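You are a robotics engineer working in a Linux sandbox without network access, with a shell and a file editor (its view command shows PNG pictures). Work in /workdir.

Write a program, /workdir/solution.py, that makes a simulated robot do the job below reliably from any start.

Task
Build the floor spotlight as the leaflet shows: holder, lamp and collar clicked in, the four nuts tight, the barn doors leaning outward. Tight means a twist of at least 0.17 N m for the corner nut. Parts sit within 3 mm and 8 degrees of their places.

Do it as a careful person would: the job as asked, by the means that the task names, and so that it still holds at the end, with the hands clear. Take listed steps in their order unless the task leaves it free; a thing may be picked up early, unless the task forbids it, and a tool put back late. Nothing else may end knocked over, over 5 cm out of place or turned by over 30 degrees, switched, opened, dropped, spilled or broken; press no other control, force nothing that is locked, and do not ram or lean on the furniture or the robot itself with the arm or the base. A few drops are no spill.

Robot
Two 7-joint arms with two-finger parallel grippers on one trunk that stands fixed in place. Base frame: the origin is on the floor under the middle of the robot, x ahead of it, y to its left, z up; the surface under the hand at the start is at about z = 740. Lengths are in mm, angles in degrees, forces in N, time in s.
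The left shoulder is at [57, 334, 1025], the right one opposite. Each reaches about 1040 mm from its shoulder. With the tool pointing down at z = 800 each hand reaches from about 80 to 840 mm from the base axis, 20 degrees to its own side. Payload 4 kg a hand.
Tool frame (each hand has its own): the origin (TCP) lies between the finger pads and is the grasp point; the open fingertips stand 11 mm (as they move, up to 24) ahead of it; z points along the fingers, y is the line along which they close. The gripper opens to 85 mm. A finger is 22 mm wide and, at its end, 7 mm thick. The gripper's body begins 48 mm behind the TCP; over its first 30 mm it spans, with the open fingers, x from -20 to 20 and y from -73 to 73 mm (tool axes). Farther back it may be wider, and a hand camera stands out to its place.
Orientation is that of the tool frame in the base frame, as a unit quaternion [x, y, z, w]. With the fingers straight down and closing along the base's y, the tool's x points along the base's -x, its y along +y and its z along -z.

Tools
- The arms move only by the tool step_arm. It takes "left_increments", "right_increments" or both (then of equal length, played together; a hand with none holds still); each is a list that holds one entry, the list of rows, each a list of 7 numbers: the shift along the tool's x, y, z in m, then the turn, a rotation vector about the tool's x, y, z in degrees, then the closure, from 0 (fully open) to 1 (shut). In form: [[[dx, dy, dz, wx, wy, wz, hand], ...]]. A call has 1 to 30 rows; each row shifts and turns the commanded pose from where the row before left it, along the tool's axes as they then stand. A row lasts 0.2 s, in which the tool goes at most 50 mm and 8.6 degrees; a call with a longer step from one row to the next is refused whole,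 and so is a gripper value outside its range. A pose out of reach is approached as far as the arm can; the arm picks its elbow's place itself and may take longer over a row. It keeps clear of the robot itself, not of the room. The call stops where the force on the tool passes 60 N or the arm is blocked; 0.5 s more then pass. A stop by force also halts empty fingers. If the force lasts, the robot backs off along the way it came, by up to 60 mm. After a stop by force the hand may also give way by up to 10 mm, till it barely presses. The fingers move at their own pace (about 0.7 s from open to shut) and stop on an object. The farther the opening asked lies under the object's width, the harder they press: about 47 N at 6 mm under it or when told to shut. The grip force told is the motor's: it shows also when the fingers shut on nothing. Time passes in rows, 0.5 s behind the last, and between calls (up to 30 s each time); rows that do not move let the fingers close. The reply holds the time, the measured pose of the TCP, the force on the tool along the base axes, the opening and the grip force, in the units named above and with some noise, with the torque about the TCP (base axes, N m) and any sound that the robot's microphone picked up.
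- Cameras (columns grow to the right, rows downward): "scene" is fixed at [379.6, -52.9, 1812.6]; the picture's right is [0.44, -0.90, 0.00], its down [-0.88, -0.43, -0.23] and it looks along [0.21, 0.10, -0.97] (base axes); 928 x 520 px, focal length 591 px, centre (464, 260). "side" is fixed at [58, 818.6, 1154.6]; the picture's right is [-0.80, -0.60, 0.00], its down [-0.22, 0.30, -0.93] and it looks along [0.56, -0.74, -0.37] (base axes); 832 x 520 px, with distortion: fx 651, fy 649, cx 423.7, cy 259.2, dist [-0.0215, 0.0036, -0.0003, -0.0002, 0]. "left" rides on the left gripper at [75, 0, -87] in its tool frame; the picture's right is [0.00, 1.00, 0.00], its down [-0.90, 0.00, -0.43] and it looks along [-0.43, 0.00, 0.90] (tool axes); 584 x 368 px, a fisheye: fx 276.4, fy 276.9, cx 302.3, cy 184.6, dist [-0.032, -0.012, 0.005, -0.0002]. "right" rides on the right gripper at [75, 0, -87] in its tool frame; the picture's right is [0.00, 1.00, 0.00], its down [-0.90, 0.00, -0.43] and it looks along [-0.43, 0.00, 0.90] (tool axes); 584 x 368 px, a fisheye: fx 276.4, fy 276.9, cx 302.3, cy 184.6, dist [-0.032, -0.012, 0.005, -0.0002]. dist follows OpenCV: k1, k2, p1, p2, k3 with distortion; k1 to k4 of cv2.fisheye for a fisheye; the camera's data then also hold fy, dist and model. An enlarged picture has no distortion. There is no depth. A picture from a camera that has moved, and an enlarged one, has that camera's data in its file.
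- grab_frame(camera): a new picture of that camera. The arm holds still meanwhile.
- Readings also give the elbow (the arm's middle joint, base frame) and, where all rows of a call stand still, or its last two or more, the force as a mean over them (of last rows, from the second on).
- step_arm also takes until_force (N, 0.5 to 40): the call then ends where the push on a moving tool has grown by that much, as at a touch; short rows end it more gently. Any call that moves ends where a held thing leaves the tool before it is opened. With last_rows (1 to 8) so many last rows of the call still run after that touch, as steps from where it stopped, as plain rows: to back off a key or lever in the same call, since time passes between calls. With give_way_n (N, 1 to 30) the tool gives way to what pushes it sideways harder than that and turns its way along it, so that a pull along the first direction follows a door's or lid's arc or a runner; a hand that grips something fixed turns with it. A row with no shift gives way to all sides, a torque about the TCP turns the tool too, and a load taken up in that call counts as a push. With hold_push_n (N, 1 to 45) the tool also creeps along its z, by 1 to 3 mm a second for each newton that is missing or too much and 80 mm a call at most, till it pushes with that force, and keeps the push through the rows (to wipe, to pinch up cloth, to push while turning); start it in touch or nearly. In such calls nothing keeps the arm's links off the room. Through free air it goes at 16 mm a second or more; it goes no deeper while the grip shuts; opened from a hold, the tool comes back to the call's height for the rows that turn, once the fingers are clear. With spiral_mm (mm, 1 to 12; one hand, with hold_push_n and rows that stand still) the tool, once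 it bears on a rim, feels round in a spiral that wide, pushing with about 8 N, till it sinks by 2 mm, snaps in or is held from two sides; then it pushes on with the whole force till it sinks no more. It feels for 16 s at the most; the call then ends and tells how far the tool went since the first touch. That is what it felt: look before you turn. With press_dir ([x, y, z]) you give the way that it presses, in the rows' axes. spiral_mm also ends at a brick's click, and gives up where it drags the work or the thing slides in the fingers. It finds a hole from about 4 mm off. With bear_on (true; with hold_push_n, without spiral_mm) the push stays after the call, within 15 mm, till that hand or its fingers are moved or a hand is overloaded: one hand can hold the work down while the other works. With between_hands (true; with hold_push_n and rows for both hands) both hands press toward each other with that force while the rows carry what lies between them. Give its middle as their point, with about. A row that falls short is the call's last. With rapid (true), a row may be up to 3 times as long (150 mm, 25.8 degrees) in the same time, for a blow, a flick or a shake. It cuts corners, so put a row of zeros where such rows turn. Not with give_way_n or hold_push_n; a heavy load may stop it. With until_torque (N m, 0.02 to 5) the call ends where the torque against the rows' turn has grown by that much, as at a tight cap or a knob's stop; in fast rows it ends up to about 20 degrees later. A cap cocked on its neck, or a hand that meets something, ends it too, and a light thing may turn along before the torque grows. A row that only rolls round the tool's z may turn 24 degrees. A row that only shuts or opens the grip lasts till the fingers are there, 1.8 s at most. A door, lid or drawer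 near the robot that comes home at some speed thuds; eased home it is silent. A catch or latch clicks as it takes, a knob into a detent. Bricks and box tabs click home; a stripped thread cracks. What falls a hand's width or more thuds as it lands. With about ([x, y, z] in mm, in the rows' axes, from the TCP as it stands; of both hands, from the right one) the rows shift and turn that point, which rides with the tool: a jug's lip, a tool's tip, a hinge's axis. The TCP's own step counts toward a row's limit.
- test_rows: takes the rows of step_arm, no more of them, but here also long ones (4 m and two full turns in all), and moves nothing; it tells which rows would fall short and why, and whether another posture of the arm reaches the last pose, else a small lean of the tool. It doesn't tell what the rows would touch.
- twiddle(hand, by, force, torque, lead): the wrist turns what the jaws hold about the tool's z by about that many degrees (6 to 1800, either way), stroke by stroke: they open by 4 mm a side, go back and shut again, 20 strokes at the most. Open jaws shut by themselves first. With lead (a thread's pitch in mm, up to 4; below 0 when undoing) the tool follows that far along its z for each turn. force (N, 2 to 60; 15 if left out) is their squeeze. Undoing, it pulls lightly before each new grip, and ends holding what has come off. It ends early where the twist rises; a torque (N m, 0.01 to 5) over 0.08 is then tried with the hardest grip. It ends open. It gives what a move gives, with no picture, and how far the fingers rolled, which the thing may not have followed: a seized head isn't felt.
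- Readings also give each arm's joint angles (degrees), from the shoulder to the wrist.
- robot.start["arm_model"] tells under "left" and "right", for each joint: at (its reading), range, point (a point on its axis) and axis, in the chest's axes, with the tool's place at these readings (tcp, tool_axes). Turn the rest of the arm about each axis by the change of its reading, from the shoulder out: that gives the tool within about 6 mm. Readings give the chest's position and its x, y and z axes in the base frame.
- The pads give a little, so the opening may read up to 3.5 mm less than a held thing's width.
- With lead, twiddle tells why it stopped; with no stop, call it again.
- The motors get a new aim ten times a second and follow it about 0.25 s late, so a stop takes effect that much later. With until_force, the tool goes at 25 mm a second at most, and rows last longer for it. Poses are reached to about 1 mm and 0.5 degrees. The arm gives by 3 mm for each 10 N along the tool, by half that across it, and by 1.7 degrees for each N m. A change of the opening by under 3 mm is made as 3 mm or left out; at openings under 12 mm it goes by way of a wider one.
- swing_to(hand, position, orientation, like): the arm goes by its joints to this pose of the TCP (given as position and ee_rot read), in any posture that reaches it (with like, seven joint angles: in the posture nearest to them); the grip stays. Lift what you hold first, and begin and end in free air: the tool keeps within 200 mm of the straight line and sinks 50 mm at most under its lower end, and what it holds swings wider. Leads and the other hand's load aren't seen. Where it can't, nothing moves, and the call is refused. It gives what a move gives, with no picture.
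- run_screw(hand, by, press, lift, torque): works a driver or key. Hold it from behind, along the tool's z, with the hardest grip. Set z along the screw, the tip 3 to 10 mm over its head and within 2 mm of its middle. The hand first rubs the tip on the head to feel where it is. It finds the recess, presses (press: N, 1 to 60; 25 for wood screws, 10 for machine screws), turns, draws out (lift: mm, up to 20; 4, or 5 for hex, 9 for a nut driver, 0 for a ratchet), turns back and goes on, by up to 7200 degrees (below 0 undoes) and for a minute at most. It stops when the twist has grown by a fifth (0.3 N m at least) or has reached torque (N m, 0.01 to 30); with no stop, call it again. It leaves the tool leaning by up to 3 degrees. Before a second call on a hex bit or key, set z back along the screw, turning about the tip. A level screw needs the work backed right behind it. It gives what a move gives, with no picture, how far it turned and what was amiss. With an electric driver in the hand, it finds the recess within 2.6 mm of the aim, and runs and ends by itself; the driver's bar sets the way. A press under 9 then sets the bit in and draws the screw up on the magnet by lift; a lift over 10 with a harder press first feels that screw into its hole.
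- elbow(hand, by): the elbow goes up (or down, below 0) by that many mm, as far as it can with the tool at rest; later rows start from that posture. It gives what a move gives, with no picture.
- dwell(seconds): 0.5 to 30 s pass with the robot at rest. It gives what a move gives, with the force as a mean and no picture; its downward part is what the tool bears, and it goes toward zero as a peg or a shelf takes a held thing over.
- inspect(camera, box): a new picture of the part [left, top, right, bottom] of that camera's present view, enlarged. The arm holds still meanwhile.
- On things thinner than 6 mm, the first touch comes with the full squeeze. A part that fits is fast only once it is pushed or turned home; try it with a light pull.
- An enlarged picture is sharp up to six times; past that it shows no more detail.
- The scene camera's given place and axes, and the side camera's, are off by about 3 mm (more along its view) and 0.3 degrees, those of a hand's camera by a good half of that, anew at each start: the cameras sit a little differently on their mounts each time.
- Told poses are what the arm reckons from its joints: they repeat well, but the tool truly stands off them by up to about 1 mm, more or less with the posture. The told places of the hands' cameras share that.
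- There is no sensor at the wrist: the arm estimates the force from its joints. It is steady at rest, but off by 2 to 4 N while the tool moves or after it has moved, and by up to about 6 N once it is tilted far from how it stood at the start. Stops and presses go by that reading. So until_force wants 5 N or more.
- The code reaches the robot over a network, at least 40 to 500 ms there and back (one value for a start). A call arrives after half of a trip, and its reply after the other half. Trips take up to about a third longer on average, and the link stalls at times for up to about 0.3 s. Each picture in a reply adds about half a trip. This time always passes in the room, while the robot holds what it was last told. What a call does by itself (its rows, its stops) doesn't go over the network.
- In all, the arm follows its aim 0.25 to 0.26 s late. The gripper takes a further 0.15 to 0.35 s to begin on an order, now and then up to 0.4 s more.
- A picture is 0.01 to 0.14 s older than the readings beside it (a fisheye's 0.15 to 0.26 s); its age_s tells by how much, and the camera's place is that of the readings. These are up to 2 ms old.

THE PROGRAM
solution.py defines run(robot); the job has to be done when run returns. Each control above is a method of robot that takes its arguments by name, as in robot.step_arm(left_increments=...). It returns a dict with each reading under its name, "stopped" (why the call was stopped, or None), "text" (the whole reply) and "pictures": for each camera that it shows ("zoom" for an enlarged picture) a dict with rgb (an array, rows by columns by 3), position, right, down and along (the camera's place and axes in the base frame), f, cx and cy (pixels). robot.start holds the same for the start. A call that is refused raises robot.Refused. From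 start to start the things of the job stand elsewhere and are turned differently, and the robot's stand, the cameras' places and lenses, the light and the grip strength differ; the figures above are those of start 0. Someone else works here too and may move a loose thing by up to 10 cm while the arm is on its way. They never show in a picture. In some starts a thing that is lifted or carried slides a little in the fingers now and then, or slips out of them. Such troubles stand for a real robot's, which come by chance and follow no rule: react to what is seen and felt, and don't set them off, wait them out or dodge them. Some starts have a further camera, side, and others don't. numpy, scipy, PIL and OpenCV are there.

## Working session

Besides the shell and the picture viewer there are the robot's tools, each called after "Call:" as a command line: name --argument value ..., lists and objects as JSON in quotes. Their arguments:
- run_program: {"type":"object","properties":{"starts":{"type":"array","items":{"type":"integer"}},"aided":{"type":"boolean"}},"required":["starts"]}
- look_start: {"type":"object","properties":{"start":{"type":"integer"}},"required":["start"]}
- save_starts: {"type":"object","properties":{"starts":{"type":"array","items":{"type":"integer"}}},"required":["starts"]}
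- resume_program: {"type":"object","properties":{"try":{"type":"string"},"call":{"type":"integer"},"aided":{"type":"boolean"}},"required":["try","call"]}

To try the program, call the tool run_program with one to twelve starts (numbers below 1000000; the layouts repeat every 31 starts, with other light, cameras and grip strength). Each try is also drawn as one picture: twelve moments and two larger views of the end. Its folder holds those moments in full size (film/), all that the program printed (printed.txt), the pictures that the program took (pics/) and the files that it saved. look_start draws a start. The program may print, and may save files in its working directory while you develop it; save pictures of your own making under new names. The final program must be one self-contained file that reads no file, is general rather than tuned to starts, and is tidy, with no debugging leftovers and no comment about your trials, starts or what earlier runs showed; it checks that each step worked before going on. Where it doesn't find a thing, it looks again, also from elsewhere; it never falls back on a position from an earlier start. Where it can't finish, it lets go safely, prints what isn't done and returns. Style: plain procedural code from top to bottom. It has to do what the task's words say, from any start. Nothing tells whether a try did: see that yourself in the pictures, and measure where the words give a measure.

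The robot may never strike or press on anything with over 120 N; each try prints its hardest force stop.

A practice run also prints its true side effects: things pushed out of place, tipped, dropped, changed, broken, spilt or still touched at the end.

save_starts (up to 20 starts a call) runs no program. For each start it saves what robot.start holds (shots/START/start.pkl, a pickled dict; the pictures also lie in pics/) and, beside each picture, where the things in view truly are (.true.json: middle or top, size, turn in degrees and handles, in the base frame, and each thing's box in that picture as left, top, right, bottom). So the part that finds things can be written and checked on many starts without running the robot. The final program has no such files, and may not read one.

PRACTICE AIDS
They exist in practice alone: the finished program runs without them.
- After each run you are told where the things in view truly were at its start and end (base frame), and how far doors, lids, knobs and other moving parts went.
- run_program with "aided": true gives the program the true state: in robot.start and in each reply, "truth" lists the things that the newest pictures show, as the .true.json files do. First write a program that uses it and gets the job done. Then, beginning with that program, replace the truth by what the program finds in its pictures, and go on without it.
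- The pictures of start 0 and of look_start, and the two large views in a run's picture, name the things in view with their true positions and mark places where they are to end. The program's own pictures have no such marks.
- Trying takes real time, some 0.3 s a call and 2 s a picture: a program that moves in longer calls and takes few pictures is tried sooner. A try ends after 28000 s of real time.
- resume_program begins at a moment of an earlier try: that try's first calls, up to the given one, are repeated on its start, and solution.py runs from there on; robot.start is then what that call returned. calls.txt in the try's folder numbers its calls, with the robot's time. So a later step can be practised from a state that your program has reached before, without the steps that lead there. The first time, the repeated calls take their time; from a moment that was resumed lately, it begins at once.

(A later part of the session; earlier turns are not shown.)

```bash
cd /workdir; cat dev/p8_job.py
```

```text
# ---------------------------------------------------------------- knowing where things are

def loose(kind):
    return [thing for thing in of_kind(kind) if "seat" not in thing]


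def bottom_of(thing):
    return carry(thing["pose"], SHAPES[thing["kind"]]["points"])[:, 2].min()


def forget(thing):
    state["haunts"].append((thing["kind"], thing["pose"]))
    state["things"] = [other for other in state["things"] if other is not thing]


def decks():
    """The middles of the chassis' top and of its floor."""
    return [carry(chassis["pose"], Z * height) for chassis in of_kind("chassis") for height in (POST_TOP + 18, FLOOR)]


def lose(thing):
    """Notes that the thing has to be sought: where it was and, if that is near the chassis, on what is built."""
    forget(thing)
    below, (top, floor) = np.append(centre_of(thing)[:2], TABLE), decks()
    distance = norm((below - top)[:2])
    state["look at"] = [top, floor, below] if distance < 75 else [below, floor, top] if distance < 250 else [below]
    raise Trouble("the %s is not where it was" % thing["kind"])


def survey():
    """Seeks what is missing in the scene camera's pictures."""
    for hand in HANDS:
        park(hand)
    pictures, known = [scene_part((x, y)) for y in (0, 0.33, 0.66) for x in (0, 0.33, 0.66)], len(state["things"])
    read_table(pictures, plan_view(pictures, (-50, -750), (1100, 1150), 1.5))
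    for thing in state["things"][known:]:
        thing["survey"] = state["readings"]["time"]
        thing["unsure"] = known > 0 or thing.get("unsure") or thing["kind"] in ("leaf", "lamp", "mount")
    return pictures


def study(point, half):
    """Seeks what is missing within half (mm) of the point and at its level, with a hand's camera and from three sides.
    What shows small or at the rim of the pictures stays doubtful."""
    cost, hand, poses = vantage(point + 10 * Z, max(1.8 * half, 180))
    if cost == np.inf:
        return
    park(other_than(hand))
    set_grip(hand, 85)
    pictures, views, known = [], [], len(state["things"])
    for pose in poses:
        travel(hand, pose)
        pictures.append(look(hand, point + 10 * Z, half))
        views.append(plan_view(pictures[-1:], point[:2] - half, point[:2] + half, 1.0, point[2]))
        views[-1]["image"][silhouette(*hand_solid(hand), views[-1])] = 0
    read_close_up(pictures, views)
    for thing in state["things"][known:]:
        margin = half - radius_of(SHAPES[thing["kind"]])
        thing["unsure"] = margin > 60 or norm((centre_of(thing) - point)[:2]) > margin
    if not missing():
        state["look at"] = []


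def make_sure(thing):
    """Finds a doubtful thing anew from nearby, or notes that it is none."""
    count, place, bottom = len(of_kind(thing["kind"])), centre_of(thing), bottom_of(thing)
    place[2] = bottom if bottom > TABLE + 5 and norm((place - decks()[0])[:2]) < 110 else TABLE
    forget(thing)
    study(place, radius_of(SHAPES[thing["kind"]]) + 55)
    if len(of_kind(thing["kind"])) < count:
        state["refuted"].append((thing["kind"], thing["pose"][:3, 3]))
        lose(thing)


def seek(kind):
    """Looks for a loose part of that kind: from above, then from nearby all over the table and on the chassis.
    Returns the pictures from above."""
    pictures = survey()
    low, high = state["table"].min(0), state["table"].max(0)
    places = [np.array([x, y, TABLE]) for y in np.arange(high[1] - 130, low[1], -200)
              for x in np.arange(low[0] + 130, high[0], 200)]
    for place in places + decks():
        if not loose(kind) and inland([place])[0] > -30:
            study(place, 150)
    if not loose(kind):
        state["refuted"], state["troubles"] = [], state["troubles"] + 3
        raise Trouble("no %s is to be seen" % kind)
    return pictures


def find_chassis():
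    """Finds the chassis, and its front by the label."""
    pictures = seek("chassis")
    chassis = state["chassis"] = of_kind("chassis")[0]
    pose = max(chassis["pose"] @ likes("chassis"),
               key=lambda pose: sum(lettering(picture, pose) for picture in pictures))
    chassis.update(pose=pose, seat=np.eye(4))
    state["things"].append({"kind": "studs", "pose": pose, "seat": np.eye(4)})


def enough(score):
    """Whether so many of a thing's edges show that it is there. Less will do each time a step has gone wrong."""
    return score > 0.38 * 0.9 ** min(state["troubles"], 6)


def settle(thing, pose):
    """Sets a thing to its pose as seen from nearby.
    The scene camera's error, thus known, is taken off what it saw with it."""
    survey_time, error = thing.pop("survey", None), pose[:3, 3] - thing["pose"][:3, 3]
    for other in state["things"]:
        if other.get("survey", -1) == survey_time and angle_between(pose[2, :3], thing["pose"][2, :3]) < 1:
            move(other, shift(*error[:2]) @ other["pose"])
    thing["pose"] = laid_flat(thing["kind"], pose)


def play_of(thing):
    """How far off a thing's pose may be: little in height and tilt if it lies flat or stands upright."""
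    lies = (*KINDS[thing["kind"]]["lies"], np.eye(4))
    flat = min(angle_between(thing["pose"][2, :3], lie[2, :3]) for lie in lies) < 3
    if not KINDS[thing["kind"]]["loose"]:
        return 2, 2, 0.1, 0.1, 0.1, 3
    return (2, 2, 1, 0.3, 0.3, 3) if flat and thing["kind"] != "mount" else (2, 2, 2, 3, 3, 3)


def refine(hand, thing):
    """Looks at a thing and its neighbours from where the hand is, and corrects their poses."""
    half = radius_of(SHAPES[thing["kind"]]) + 45
    picture = look(hand, centre_of(thing), half)
    pose, score = locate(thing, [picture], 14, play_of(thing))
    if not enough(score):
        lose(thing)
    settle(thing, pose)
    for other in state["things"]:
        if "survey" in other and "seat" not in other and other["kind"] != "leaflet" \
                and norm(centre_of(other) - centre_of(thing)) < half + radius_of(SHAPES[other["kind"]]) / 2:
            pose, score = locate(other, [picture], 6, play_of(other), swivel=2)
            if score > 0.45:
                other["pose"] = pose
                del other["survey"]


def place_assembly(marker, pose):
    """Moves all that is built so that this part of it has the pose."""
    move(state["chassis"], pose @ inv(marker["pose"]) @ state["chassis"]["pose"])


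def assembly_in(picture, marker, reach):
    """Tells whether the picture shows that part of what is built, and corrects the pose of the whole by it."""
    before, play = marker["pose"], (2, 2, 0.7, 0.15, 0.15, 2)
    pose, score = locate(marker, [picture], 14, play, swivel=3)
    if score < 0.5 or reach > 30:
        shape, swivel = SHAPES[marker["kind"]], min(0.6 * reach, 44)
        for farther in likely_poses(shape, before, picture, blockers_of(marker), np.eye(3), reach, swivel):
            place_assembly(marker, farther)
            farther, better = locate(marker, [picture], 10, play, swivel=reach / 20)
            pose, score = (farther, better) if better > score + 0.08 else (pose, score)
    place_assembly(marker, pose if enough(score) else before)
    state["chassis"].pop("survey", None)
    return enough(score)


def sees_assembly(hand):
    """Looks at what is built from where the hand is: at the mount, once that hides the chassis."""
    picture = look(hand, carry(state["chassis"]["pose"], Z * 90), 105)
    mounts = [mount for mount in of_kind("mount") if "seat" in mount]
    return any(assembly_in(picture, marker, 30) for marker in mounts + [state["chassis"]])


def refine_assembly(hand):
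    if not sees_assembly(hand):
        state["astray"] = True
        raise Trouble("the chassis is not where it was")


def regain_assembly():
    """Takes the hands up and away, and looks from above where the chassis now stands."""
    for hand in HANDS:
        line(hand, aloft(hand, state["aim"][hand]), 15)
        park(hand)
    scene, state["astray"] = as_picture(state["lenses"]["scene"]), False
    picture = scene_part(project(scene, decks()[1]) / scene["image"].shape[1::-1] - 0.17)
    if not assembly_in(picture, state["chassis"], 110):
        raise Trouble("the chassis is not to be seen from above")


def seat_of(step):
    host = of_kind(step["host"])[0]
    return host["pose"] @ inv(host["seat"]) @ step["seat"]


# ---------------------------------------------------------------- taking and passing on

def slide_axes(hand):
    """The ways in which a part can slide in the fingers, and the axis about which it can turn there."""
    return tool(hand)[:3, (2, 0, 1)]


def gripped(hand, grip):
    return max(0.9, grip["width"] - 5) < reading(hand, "grip_width") < grip["width"] + 3


def check_hold():
    """Makes sure that the part is still in the hand, and measures how it sits there."""
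    hold = state["hold"]
    hand, thing, grip = hold["hand"], hold["thing"], hold["grip"]
    carry_along()
    if not gripped(hand, grip):
        raise Trouble("the %s has slipped" % thing["kind"])
    if facing(thing, (tool(hand) @ state["lenses"][hand]["mount"])[:3, 3]) < 0.25:
        return
    picture, firm = look(hand, centre_of(thing), radius_of(SHAPES[thing["kind"]]) + 12), grip["cost"] < 1.5
    play = (1, 1, 0.25, 0.7, 0.7, 3) if firm else (1.5, 1.5, 1, 4, 2, 4)
    sights = [locate(thing, [picture], 5, play, slide_axes(hand), 9)]
    for twist in () if sights[0][1] > (0.55 if firm else 0.65) else (0,) if firm else (0, 10, -10):
        thing["pose"] = tool(hand) @ turn_z(twist) @ inv(grip["frame"])
        pose, score = locate(thing, [picture], 15, np.maximum(play, (2, 2, 0, 0, 0, 5)), slide_axes(hand), 35)
        sights.append((pose, score - (0.15 if firm else 0.05)))
    thing["pose"], score = max(sights, key=lambda sight: sight[1])
    hold["grip"] = {**grip, "frame": inv(thing["pose"]) @ tool(hand)}
    if not enough(score + 0.03):
        put_aside()
        raise Trouble("the %s sits badly in the hand" % thing["kind"])


def close_on(hand, thing, grip):
    """Goes in from a little way off and grips the thing. For a shallow grip the fingertips ride on the table."""
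    goal = thing["pose"] @ grip["frame"]
    if over_table(goal, grip) < 1.2:
        goal = shift(z=-0.6 - over_table(goal, grip)) @ goal
    line(hand, goal, 5, until_force=8)
    if norm(tool(hand)[:3, 3] - goal[:3, 3]) < 3:
        set_grip(hand, 0)
        if gripped(hand, grip):
            frame = inv(thing["pose"]) @ tool(hand)
            frame = frame @ shift(y=carry(inv(frame), grip["frame"][:3, 3])[1])
            return {"hand": hand, "thing": thing, "grip": {**grip, "frame": frame},
                    "origin": thing["pose"], "came from": goal[:3, 3]}
    open_and_leave(hand, grip)
    thing.update(views=[], unsure=True)
    state["failed"].append(grip["frame"])
    raise Trouble("the %s could not be gripped" % thing["kind"])


def open_and_leave(hand, grip, back=35):
    set_grip(hand, opening_for(min(grip["width"], reading(hand, "grip_width") + 1)))
    line(hand, state["aim"][hand] @ shift(z=-back), 12)


def lift_for(thing):
    """How far a part has to rise to be free of what holds it."""
    return max(40, TABLE + 140 - bottom_of(thing)) if aboard(thing) else 40


def pick_up(thing, way):
    hand, grip, thing["pose"] = way["hand"], way["grip"], way["pose"]
    set_grip(hand, opening_for(grip["width"]))
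    travel(hand, thing["pose"] @ grip["frame"] @ shift(z=-30))
    picture = look(hand, centre_of(thing), radius_of(SHAPES[thing["kind"]]) + 15)
    pose, score = locate(thing, [picture], 3, (0.7, 0.7, 0.4, 0.4, 0.4, 1), swivel=0)
    if not enough(score + 0.05):
        lose(thing)
    thing["pose"], lift = laid_flat(thing["kind"], pose), lift_for(thing)
    state["haunts"].append((thing["kind"], thing["pose"]))
    line(hand, thing["pose"] @ grip["frame"] @ shift(z=-24))
    state["hold"] = close_on(hand, thing, grip)
    line(hand, shift(z=lift) @ state["aim"][hand], 10)
    check_hold()


def slide_clear(thing, plan):
    """Presses the fingertips on the thing and draws it along the table. It then has to be found anew."""
    hand, grip = plan["first"]["hand"], plan["first"]["grip"]
    start = thing["pose"] @ grip["frame"]
    state["slid"].append(plan["slide"])
    set_grip(hand, grip["width"])
    travel(hand, shift(z=8) @ start @ shift(z=-25))
    line(hand, shift(z=8) @ start, 5, until_force=8)
    line(hand, shift(z=-16) @ state["aim"][hand], 4, until_force=5)
    thing.update(views=[], unsure=True)
    if tool(hand)[2, 3] < start[2, 3] + 4:
        here = state["aim"][hand]
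        stroke = straight(here, shift(*plan["slide"]) @ here, max(3, norm(plan["slide"]) / 19))
        press(hand, [here] * 6 + stroke, 9, until_force=18)
        thing["pose"] = shift(*(tool(hand) - start)[:2, 3]) @ thing["pose"]
    line(hand, shift(z=8) @ state["aim"][hand])
    line(hand, state["aim"][hand] @ shift(z=-35), 12)
    if len(state["slid"]) % 3 == 2:
        vary_grips(thing["kind"])


def pass_over(plan):
    hold, grip = state["hold"], plan["taken"]
    giver, taker, thing = hold["hand"], other_than(hold["hand"]), hold["thing"]
    travel(giver, plan["meeting"] @ hold["grip"]["frame"])
    check_hold()
    set_grip(taker, 60)
    travel(taker, thing["pose"] @ grip["frame"] @ shift(z=-80))
    picture = look(taker, centre_of(thing), radius_of(SHAPES[thing["kind"]]) + 15)
    thing["pose"] = locate(thing, [picture], 5, (1.5, 1.5, 1.5, 1, 1, 3), slide_axes(giver))[0]
    set_grip(taker, opening_for(grip["width"]))
    line(taker, thing["pose"] @ grip["frame"] @ shift(z=-28), 20)
    state["hold"] = {**close_on(taker, thing, grip), "origin": hold["origin"]}
    state["changes"].append("handover")
    open_and_leave(giver, hold["grip"], 80)
    park(giver)
    check_hold()


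def lower_and_let_go(goal):
    """Lowers the part in the hand till it bears on something, and leaves it there."""
    hold = state["hold"]
    line(hold["hand"], goal, 5, until_force=6)
    carry_along()
    hold["thing"].update(views=[], unsure=hold["thing"]["kind"] in ("leaf", "lamp"))
    state["hold"] = None
    open_and_leave(hold["hand"], hold["grip"])


def set_down(way):
    hold = state["hold"]
    hand, thing = hold["hand"], hold["thing"]
    park(other_than(hand))
    travel(hand, shift(z=40) @ way["pose"] @ hold["grip"]["frame"])
    lower_and_let_go(shift(z=-2 * SHY) @ way["pose"] @ hold["grip"]["frame"])
    thing["pose"] = resting(thing["kind"], way["pose"])
    state["changes"].append("relay")


def put_aside():
    """Sets the part in the hand down: where on the table it was taken from, else on a free place."""
    hold = state["hold"]
    thing, kind = hold["thing"], hold["thing"]["kind"]
    spots = [spot for spot, _ in free_spots(kind, [thing])[:200:5]]
    options = [[shift(*spot) @ resting(kind, turn_z(yaw) @ placed(lie, (0, 0, 0)))
                for lie in lies for yaw in range(0, 360, 30)]
               for lies in (KINDS[kind]["lies"], [thing["pose"]]) for spot in spots]
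    for poses in options if aboard({**thing, "pose": hold["origin"]}) else [[hold["origin"]]] + options:
        for way in ways_to_hold(kind, shift(z=SHY) @ poses, [hold["grip"]], [thing], 40, [hold["hand"]]):
            set_down(way)
            thing["unsure"] = True
            return
    lower_and_let_go(shift(z=TABLE - tool(hold["hand"])[2, 3]) @ state["aim"][hold["hand"]])
```

```bash
cd /workdir; cat dev/p9_seat.py
```

```text
# ---------------------------------------------------------------- seating a part

def rise_for(step):
    """How far above its seat a part is clear of all that is built."""
    return max(step["entry"] + (20 if step["kind"] == "nut" else 14), 151 - step["seat"][2, 3])


def ways_to_seat(step, grips, without, hands=HANDS):
    poses = shift(z=step["proud"]) @ seat_of(step) @ likes(step["kind"])
    return ways_to_hold(step["kind"], poses, grips, without, rise_for(step) - step["proud"], hands)


def over_seat(step, height):
    """The pose of the hand that holds its part so high above the seat."""
    return shift(z=height) @ seat_of(step) @ step["like"] @ state["hold"]["grip"]["frame"]


def call_witness(drop):
    """Brings the free hand near the one that holds a part. Returns that hand with each pose to look from."""
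    hand = other_than(state["hold"]["hand"])
    poses = witness_poses(hand, state["hold"]["thing"], drop)
    set_grip(hand, 85)
    if (first := next(poses, None)) is None:
        return []
    travel(hand, first)
    refine_assembly(hand)
    return [(hand, pose) for pose in (first, *poses)]


def bearings(step, thing, hand, witnesses):
    """Pictures of the part with its host, from the witnesses and from the hand, and whether any shows the host.
    The first corrects the host's pose; the others are brought to agree with it on where the host is."""
    host, pictures, shown = of_kind(step["host"])[0], [], False
    mouth = carry(seat_of(step), Z * (step["entry"] + SHAPES[step["kind"]]["points"][:, 2].min()))
    for eye, pose in witnesses + [(hand, tool(hand))] * (not witnesses or in_view(hand, mouth)):
        if rows_between(tool(eye), pose) > 0.3:
            travel(eye, pose)
        picture = look(eye, (centre_of(thing) + mouth) / 2, max(65, radius_of(SHAPES[step["kind"]]) + 32))
        play = (1.5, 1.5, 1.5, 0.1, 0.1, 0.2) if pictures else (1.5, 1.5, 0.5, 0.1, 0.1, 1.5)
        seen, score = locate(host, [picture], 3, play, swivel=0)
        if enough(score) and pictures:
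            pictures.append({**picture, "pose": host["pose"] @ inv(seen) @ picture["pose"]})
        elif enough(score):
            move(host, seen)
        pictures, shown = pictures or [picture], shown or enough(score)
    return pictures, shown


def sight_in_hand(pictures):
    """The pose and score of the part in the hand. Several pictures also show one that has swung round between the pads,
    or was taken for its twin."""
    hand, thing = state["hold"]["hand"], state["hold"]["thing"]
    if len(pictures) == 1:
        return locate(thing, pictures, 2, (0.3, 0.5, 0.25, 0.4, 0.4, 1), slide_axes(hand), 0)
    pads, held, sights = tool(hand) @ shift(z=18), thing["pose"], []
    for swung in (0, 30, -30, 60, -60):
        for twin in () if any(score > 0.6 for _, score in sights) else twins(thing["kind"]):
            thing["pose"] = pads @ turn_y(swung) @ inv(pads) @ held @ twin
            pose, score = locate(thing, pictures, 9, (2, 2, 2, 2, 2, 4), slide_axes(hand), 20)
            sights.append((pose, score - (0.08 if swung else 0)))
    thing["pose"] = held
    return max(sights, key=lambda sight: sight[1])


def line_up(step):
    """Brings the part in the hand close over its seat and measures it against its host. Returns the witnesses,
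    which are called if the hand's own camera does not see both, or if the seat has been missed before."""
    hold = state["hold"]
    hand, thing, rise, pictures, witnesses = hold["hand"], hold["thing"], rise_for(step), [], []
    hover = over_seat(step, rise)
    bulky = step["kind"] in ("mount", "collar")
    aside = raised(hand, shift(*unit(hover[:3, 0] * (1, 1, 0)) * -65) @ hover, 0) if bulky else None
    travel(hand, hover if aside is None else aside)
    check_hold()
    seen = step["kind"] not in FLAT and sees_assembly(hand)
    if seen:
        line(hand, over_seat(step, rise))
        line(hand, over_seat(step, min(rise, step["entry"] + 20)), 5, until_force=10)
        carry_along()
        pictures, seen = bearings(step, thing, hand, [])
    if step.get("missed") or not seen:
        witnesses = call_witness(rise)
        pictures = bearings(step, thing, hand, witnesses)[0]
    pose, score = sight_in_hand(pictures)
    swung = enough(score) and norm(turn_vector(pose @ inv(thing["pose"]))) > 15
    if enough(score):
        hold["grip"] = {**hold["grip"], "frame": inv(pose) @ tool(hand)}
    place = shift(z=step["proud"]) @ seat_of(step) @ step["like"]
    if swung or not gripped(hand, hold["grip"]) \
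            or not ways_to_hold(step["kind"], [place], [hold["grip"]], [thing], 0, [hand]):
        line(hand, shift(z=max(0, hover[2, 3] - tool(hand)[2, 3])) @ state["aim"][hand], 10)
        carry_along()
        raise Trouble("the %s sits badly in the hand" % step["kind"])
    return witnesses


def feel_in(step, tries):
    """Lowers the part in the hand till it bears on something, and tries a little to one side each time that this is the
    rim. Returns how far it stays above its place."""
    hand, goal, depth = state["hold"]["hand"], over_seat(step, step["proud"]), step["entry"] - step["proud"]
    line(hand, shift(z=max(tool(hand)[2, 3] - goal[2, 3], depth + 8)) @ goal)
    line(hand, shift(z=depth + 6) @ goal, 3, until_force=8)
    rim = goal[2, 3] + depth - 1.6
    for count in range(0 if tool(hand)[2, 3] > rim + 10 else tries):
        aim = shift(*carry(turn_z(137.5 * count), X * 0.45 * np.sqrt(count))) @ goal
        above, inside, below = (shift(z=height) @ aim for height in (depth + 3, depth - 7, -11))
        line(hand, above)
        descent = straight(state["aim"][hand], inside, 1.3) + straight(inside, below, max(1.5, depth / 20))
        follow(hand, descent, until_force=6)
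        if step["snug"] and state["clicks"] < step["clicks"]:
            rim = max(rim, tool(hand)[2, 3] - 1.8)
            press(hand, [state["aim"][hand]] * 8, 22, spiral_mm=2.5)
            relieve(hand)
        if tool(hand)[2, 3] < rim or state["clicks"] >= step["clicks"] > 0 or not gripped(hand, state["hold"]["grip"]):
            break
    for _ in range(3):
        height = tool(hand)[2, 3]
        if goal[2, 3] + 1.3 < height < rim and gripped(hand, state["hold"]["grip"]):
            line(hand, shift(z=goal[2, 3] - height - 13) @ state["aim"][hand], max(1.5, depth / 25), until_force=9)
        if tool(hand)[2, 3] > height - 0.3:
            break
    carry_along()
    return tool(hand)[2, 3] - goal[2, 3]


def put_home(step, way):
    """Puts the part in the hand into its seat and lets go."""
    hold = state["hold"]
    hand, step["like"] = hold["hand"], inv(shift(z=step["proud"]) @ seat_of(step)) @ way["pose"]
    witnesses = line_up(step)
    short = feel_in(step, 14 if (witnesses or step.get("missed")) and not step["snug"] else 3)
    if gripped(hand, hold["grip"]) and short > max(2.4, (step["entry"] - step["proud"]) / 2):
        line(hand, shift(z=max(rise_for(step) - step["proud"] - short, 5)) @ state["aim"][hand], 8)
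        step["missed"] = step.get("missed", 0) + 1
        if step["missed"] % 3 == 0:
            put_aside()
        raise Trouble("the %s will not go in" % step["kind"])
    state["hold"] = None
    open_and_leave(hand, hold["grip"])
    check_seat(step, hold["thing"], hand, witnesses[-1:], -step["proud"] - 2.5 < short < 2)


def check_seat(step, thing, hand, witnesses, felt_home):
    """Looks whether the part lies in its seat. If so, it is from now on one with the chassis."""
    pictures, let_go = bearings(step, thing, hand, witnesses)[0], thing["pose"]
    seat, foot = seat_of(step) @ step["like"], Z * (SHAPES[step["kind"]]["points"][:, 2].min() + step["entry"] / 2)
    sagged = [shift(z=step["proud"]) @ seat @ shift(*foot) @ turn_x(-tilt) @ shift(*-foot)
              for tilt in {0, step["sag"] / 2, step["sag"]}]
    sights = []
    for thing["pose"] in sagged + [let_go]:
        sights.append(locate(thing, pictures, 0, (1, 1, 1.5, 1.5, 1.5, 1.5)))
    pose, score = max(sights, key=lambda sight: sight[1])
    off = carry(pose, foot) - carry(seat, foot)
    slack = 3.7 if felt_home else 2.4
    looks_home = norm(off[:2]) < 1.25 * slack and -slack < off[2] < step["proud"] + slack \
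        and angle_between(pose[:3, 2], seat[:3, 2]) < 3.5 + step["sag"]
    if not (looks_home and enough(score + (0.1 if felt_home else -0.15)) or state["clicks"] >= step["clicks"] > 0):
        step["missed"] = step.get("missed", 0) + 1
        farther = locate(thing, pictures, 15, (3, 3, 3, 6, 6, 6), slide_axes(hand), 35)
        pose, score = max((pose, score), farther, key=lambda sight: sight[1])
        if not enough(score - 0.1):
            lose(thing)
        thing.update(pose=pose, views=[], unsure=False)
        raise Trouble("the %s is not in its seat" % step["kind"])
    thing.update(pose=pose if step["kind"] == "leaf" else seat, seat=step["seat"] @ step["like"])
    step["part"] = thing


def centre_on(hand, part, height):
    """Corrects the place of a seated part that stands so high above its seat."""
    refine_assembly(hand)
    seat = part["pose"]
    part["pose"] = shift(z=height) @ seat
    picture = look(hand, centre_of(part), radius_of(SHAPES[part["kind"]]) + 20)
    pose, score = locate(part, [picture], 2, (1, 1, 0.4, 0.2, 0.2, 1), swivel=0)
    part["pose"] = shift(*(pose - seat)[:2, 3]) @ seat if enough(score) else seat


def click_in(step):
    """Pushes the seated part straight down with the fingertips, ever harder, till it clicks."""
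    part, (top, width) = step["part"], step["push"]
    grips = [{"frame": shift(z=top + step["proud"]) @ turn_z(45) @ DOWN @ turn_y(lean) @ shift(z=-tip_of(width)),
              "width": width, "cost": abs(lean) / 3} for lean in (0, 3, -3, 6, -6, 10, -10)]
    ways = ways_to_hold(step["kind"], part["pose"] @ likes(step["kind"]), grips, [part], 20)
    if not ways:
        raise Trouble("the %s cannot be pushed" % step["kind"])
    way = min(ways, key=lambda way: price(way) + norm(centre_of(part) - state["shoulder"][way["hand"]]) / 25)
    hand, frame = way["hand"], inv(part["pose"]) @ way["pose"] @ way["grip"]["frame"]
    park(other_than(hand))
    set_grip(hand, width)
    travel(hand, shift(z=20) @ part["pose"] @ frame)
    centre_on(hand, part, step["proud"])
    goal = part["pose"] @ frame
    for above in (12, 7, 4):
        line(hand, shift(z=above) @ goal)
    line(hand, shift(z=-8) @ goal, 3, until_force=6)
    lean = np.zeros(3)
    for force in np.repeat((12, 18, 24, 30, 35, 40, 45), 2):
        drift = (goal - tool(hand))[:3, 3] * (1, 1, 0)
        lean += drift
        if press(hand, between(state["aim"][hand], shift(*drift) @ state["aim"][hand], 6), force)["stopped"]:
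            lean[:] = 0
            break
        if state["clicks"] >= step["clicks"]:
            break
    line(hand, shift(*(Z * 0.75 * reading(hand, "ft_force")[2] - lean)) @ state["aim"][hand], 6)
    relieve(hand)
    line(hand, shift(z=25) @ state["aim"][hand], 10)
    if state["clicks"] < step["clicks"]:
        step["pushed"] = step.get("pushed", 0) + 1
        if step["pushed"] % 3 == 0 and not step["done"]:
            del step["part"], part["seat"]
        raise Trouble("the %s has not clicked" % step["kind"])


def stroke_for(nut):
    """The hand that can best turn the nut clockwise by rolling its wrist, and its poses on the way, relative to the
    nut. It leans only as far as its reach demands."""
    points, boxes, best = obstacles(centre_of(nut), [nut]), hand_boxes(22.4, 29), (np.inf,)
    for hand in HANDS:
        outward = centre_of(nut) - state["shoulder"][hand]
        for lean in range(16):
            pivot = shift(*carry(nut["pose"], Z * (10.2 + lean / 25))) @ turn_z(heading(outward)) @ turn_y(-lean)
            tools = np.array([pivot @ turn_z(-yaw) @ DOWN @ shift(z=3.8 - lean / 25 - tip_of(22.4))
                              for yaw in range(0, 360, 8)])
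            strains = strain(hand, shift(z=8) @ tools) + (np.abs(joints_for(hand, tools)[:, 5]) > 135)
            runs = ndimage.label([cost < 1.2 and room(pose, boxes, points) > 0.5
                                  for pose, cost in zip(tools, strains)] * 2)[0]
            longest = np.flatnonzero(runs == np.bincount(runs, minlength=2)[1:].argmax() + 1)[:37] % len(tools)
            cost = 30 / max(len(longest), 1) + lean / 5 + strains.min() + norm(outward) / 1000
            if len(longest) > 9 and cost < best[0]:
                best = cost, hand, inv(nut["pose"]) @ tools[longest]
    if best[0] == np.inf:
        raise Trouble("the nut cannot be turned")
    return best[1:]


def holds_twist(hand, poses):
    """Rolls the hand through the poses with open fingers, then with the hardest grip.
    Tells whether the nut adds the twist asked for."""
    idle = [follow(hand, [pose])[hand + "_torque"][2] for pose in poses[1:]]
    follow(hand, poses[::-2])
    set_grip(hand, 0)
    twists = sorted(follow(hand, [pose])[hand + "_torque"][2] for pose in poses[1:])
    return np.mean(twists[len(twists) // 2:]) - np.mean(idle) > TIGHT + 0.02


def tighten(step):
    """Screws the nut down, stroke by stroke, till it lies on the mount and is tight. The long strokes are made
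    with a light grip, which slips before the chassis turns."""
    nut, tight = step["part"], False
    hand, frames = stroke_for(nut)
    park(other_than(hand))
    set_grip(hand, 29)
    travel(hand, nut["pose"] @ frames[0] @ shift(z=-30))
    height = max(0, step["proud"] - step.setdefault("turns", 0))
    centre_on(hand, nut, height)
    goal, most = shift(z=height) @ nut["pose"] @ frames[0], max(step["turns"] + 2, step["proud"] + 3)
    line(hand, goal @ shift(z=-16))
    line(hand, goal, 4, until_force=8)
    if rows_between(tool(hand), goal, 4) > 1:
        line(hand, goal @ shift(z=-25), 12)
        raise Trouble("the fingers do not get round the nut")
    while step["turns"] < most:
        poses = list(shift(z=max(0, step["proud"] - step["turns"] - 0.7)) @ nut["pose"] @ frames)
        stroke = poses[::3]
        if step["turns"] > step["proud"]:
            tight, stroke = holds_twist(hand, poses[:9]), poses[9::3]
            if tight:
                break
        set_grip(hand, 19.5)
        if follow(hand, stroke)["stopped"] or not gripped(hand, {"width": 22.4}):
            break
        step["turns"] += (len(poses[::3]) - 1) * 24 / 360
        set_grip(hand, 29)
        follow(hand, poses[::3][::-1])
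        raise_elbow(hand)
    open_and_leave(hand, {"width": 21}, 25)
    refine_assembly(hand)
    pose, score = locate(nut, [look(hand, centre_of(nut), 30)], 0, (0.5, 0.5, 3, 0.5, 0.5, 1))
    if not tight or not enough(score) or pose[2, 3] > nut["pose"][2, 3] + 3:
        raise Trouble("the nut is not tight")


# ---------------------------------------------------------------- the job

def plan_for(step):
    """The best part for the step, and the way to get it to its seat."""
    kind, hold, best = step["kind"], state["hold"], ({"cost": np.inf}, None)
    direct = ways_to_seat(step, [hold["grip"]], [hold["thing"]], [hold["hand"]]) if hold else []
    if direct:
        return {"cost": 0, "last": direct[0]}, hold["thing"]
    for thing in [hold["thing"]] if hold else loose(kind):
        if hold:
            firsts = [{"hand": hold["hand"], "grip": hold["grip"], "cost": 0, "index": -1}]
        else:
            firsts = ways_to_hold(kind, thing["pose"] @ likes(kind), grips_of(kind), [thing], lift_for(thing))
        plan = route(thing, firsts, ways_to_seat(step, grips_of(kind), [thing]))
        awkward = price(plan["first"]) if "first" in plan else np.inf
        awkward += len(state["failed"]) - len(state["slid"]) - (0 if kind in ("leaf", "filter") else 5)
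        worth = min(2 * awkward - 7, (6 if "first" in plan else 12) + 3 * state["troubles"])
        if not hold and awkward > 5 and (slide := slide_for(thing))["cost"] < worth:
            plan = {**slide, "cost": slide["cost"] + 20}
        plan["cost"] -= 3 * bool(thing.get("views")) + 30 * aboard(thing)
        if plan["cost"] < best[0]["cost"]:
            best = plan, thing
    return best


def fetch(step):
    """Does the next action that brings a part nearer to the step's seat."""
    if not state["hold"]:
        if state["look at"]:
            return study(state["look at"].pop(0), 150)
        if not loose(step["kind"]):
            return seek(step["kind"])
        for thing in loose(step["kind"]):
            if thing.get("unsure"):
                return make_sure(thing)
    state["refuted"] = []
    plan, thing = plan_for(step)
    if thing is None:
        if state["hold"]:
            put_aside()
        for thing in loose(step["kind"]):
            thing["unsure"] = True
        vary_grips(step["kind"])
        raise Trouble("there is no way to take a %s to its seat" % step["kind"])
    if not state["hold"]:
        way, views = plan["first"], thing.setdefault("views", [])
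        hand, goal = way["hand"], way["pose"] @ way["grip"]["frame"]
        park(other_than(hand))
        if len(views) < 3 and not any(hand == other and norm(turn_vector(inv(view) @ goal)) < 35
                                      for other, view in views):
            set_grip(hand, 70)
            travel(hand, viewpoint(hand, goal))
            refine(hand, thing)
            views.append((hand, goal))
        elif "slide" in plan:
            slide_clear(thing, plan)
        else:
            pick_up(thing, way)
    elif "last" in plan:
        park(other_than(state["hold"]["hand"]))
        put_home(step, plan["last"])
    elif "down" in plan:
        set_down(plan["down"])
    else:
        pass_over(plan)


def recover():
    """Eases the hands after trouble, and notes a part that has slipped out of them."""
    call("dwell", seconds=2)
    for hand in HANDS:
        relieve(hand)
    hold = state["hold"]
    if hold and not gripped(hold["hand"], hold["grip"]):
        carry_along()
        hold["grip"] = {**hold["grip"], "width": set_grip(hold["hand"], 0)}
        if hold["grip"]["width"] > 0.9:
            put_aside()
        else:
            back = hold["came from"] - tool(hold["hand"])[:3, 3]
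            move(hold["thing"], shift(*unit(back) * min(norm(back), 70)) @ hold["thing"]["pose"])
        state["hold"] = None
        lose(hold["thing"])


def advance(step):
    """Does the next action that the step calls for. A part that has sprung out of its catch is clicked in again first.
    What the mount hid on the table is looked at once it is gone."""
    sprung = [other for other in state["steps"] if other["done"] and state["clicks"] < other["clicks"]]
    if state["astray"]:
        regain_assembly()
    elif sprung and not step["push"] and not state["hold"]:
        click_in(sprung[-1])
    elif "part" not in step:
        fetch(step)
    elif state["clicks"] < step["clicks"]:
        click_in(step)
    else:
        if step["kind"] == "nut":
            tighten(step)
        step["done"] = True
        if step["kind"] == "mount" and not of_kind("rest"):
            state["look at"] = [np.append(pose[:2, 3], TABLE) for kind, pose in state["haunts"] if kind == "mount"][:1]


def begin(robot):
    pictures = robot.start["pictures"]
    state.update(robot=robot, readings=dict(robot.start), things=[], refuted=[], haunts=[], grips={}, hold=None,
                 clicks=0, troubles=0, astray=False, correction=dict.fromkeys(HANDS, np.eye(4)),
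                 closure=dict.fromkeys(HANDS, 0.0))
    state["look at"] = []
    state["steps"] = [{**step, "clicks": sum(bool(other["push"]) for other in STEPS[:index + 1]) * bool(step["push"]),
                       "done": False} for index, step in enumerate(STEPS)]
    state["shoulder"] = {hand: np.array(robot.start["chest position"]) + (60, 330 * SIDE[hand], 0) for hand in HANDS}
    state["aim"] = {hand: tool(hand) for hand in HANDS}
    state["lenses"] = {"scene": pictures["scene"]}
    for hand in HANDS:
        state["lenses"][hand] = {**pictures[hand], "mount": inv(tool(hand)) @ camera_pose(pictures[hand])}
    for hand in HANDS:
        calibrate(hand)
    find_chassis()


def work_at(step):
    """Acts till the step is done or has gone wrong too often."""
    state.update(troubles=0, failed=[], slid=[], changes=[])
    troubled = False
    for _ in range(100):
        try:
            if troubled:
                recover()
            troubled = False
            advance(step)
        except (Trouble, state["robot"].Refused) as trouble:
            print("%s: %s" % (step["kind"], trouble))
            state["troubles"], troubled = state["troubles"] + 1, True
        if step["done"]:
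            return
        if state["troubles"] > 12:
            break
    raise Trouble("the %s could not be fitted" % step["kind"])


def finish():
    """Sets down what is still in a hand, and takes both hands clear."""
    for attempt in range(3):
        try:
            if attempt:
                recover()
            if state["hold"]:
                put_aside()
            for hand in HANDS:
                park(hand)
            return
        except (Trouble, state["robot"].Refused) as trouble:
            print(trouble)


def run(robot):
    """Takes the steps in their order, and goes no further than one that cannot be done."""
    try:
        begin(robot)
        for step in state["steps"]:
            work_at(step)
    except (Trouble, robot.Refused) as trouble:
        print(trouble)
    finish()
    left = [step["kind"] for step in state["steps"] if not step["done"]]
    print("Not done: " + ", ".join(left) if left else "The spotlight is built.")
```

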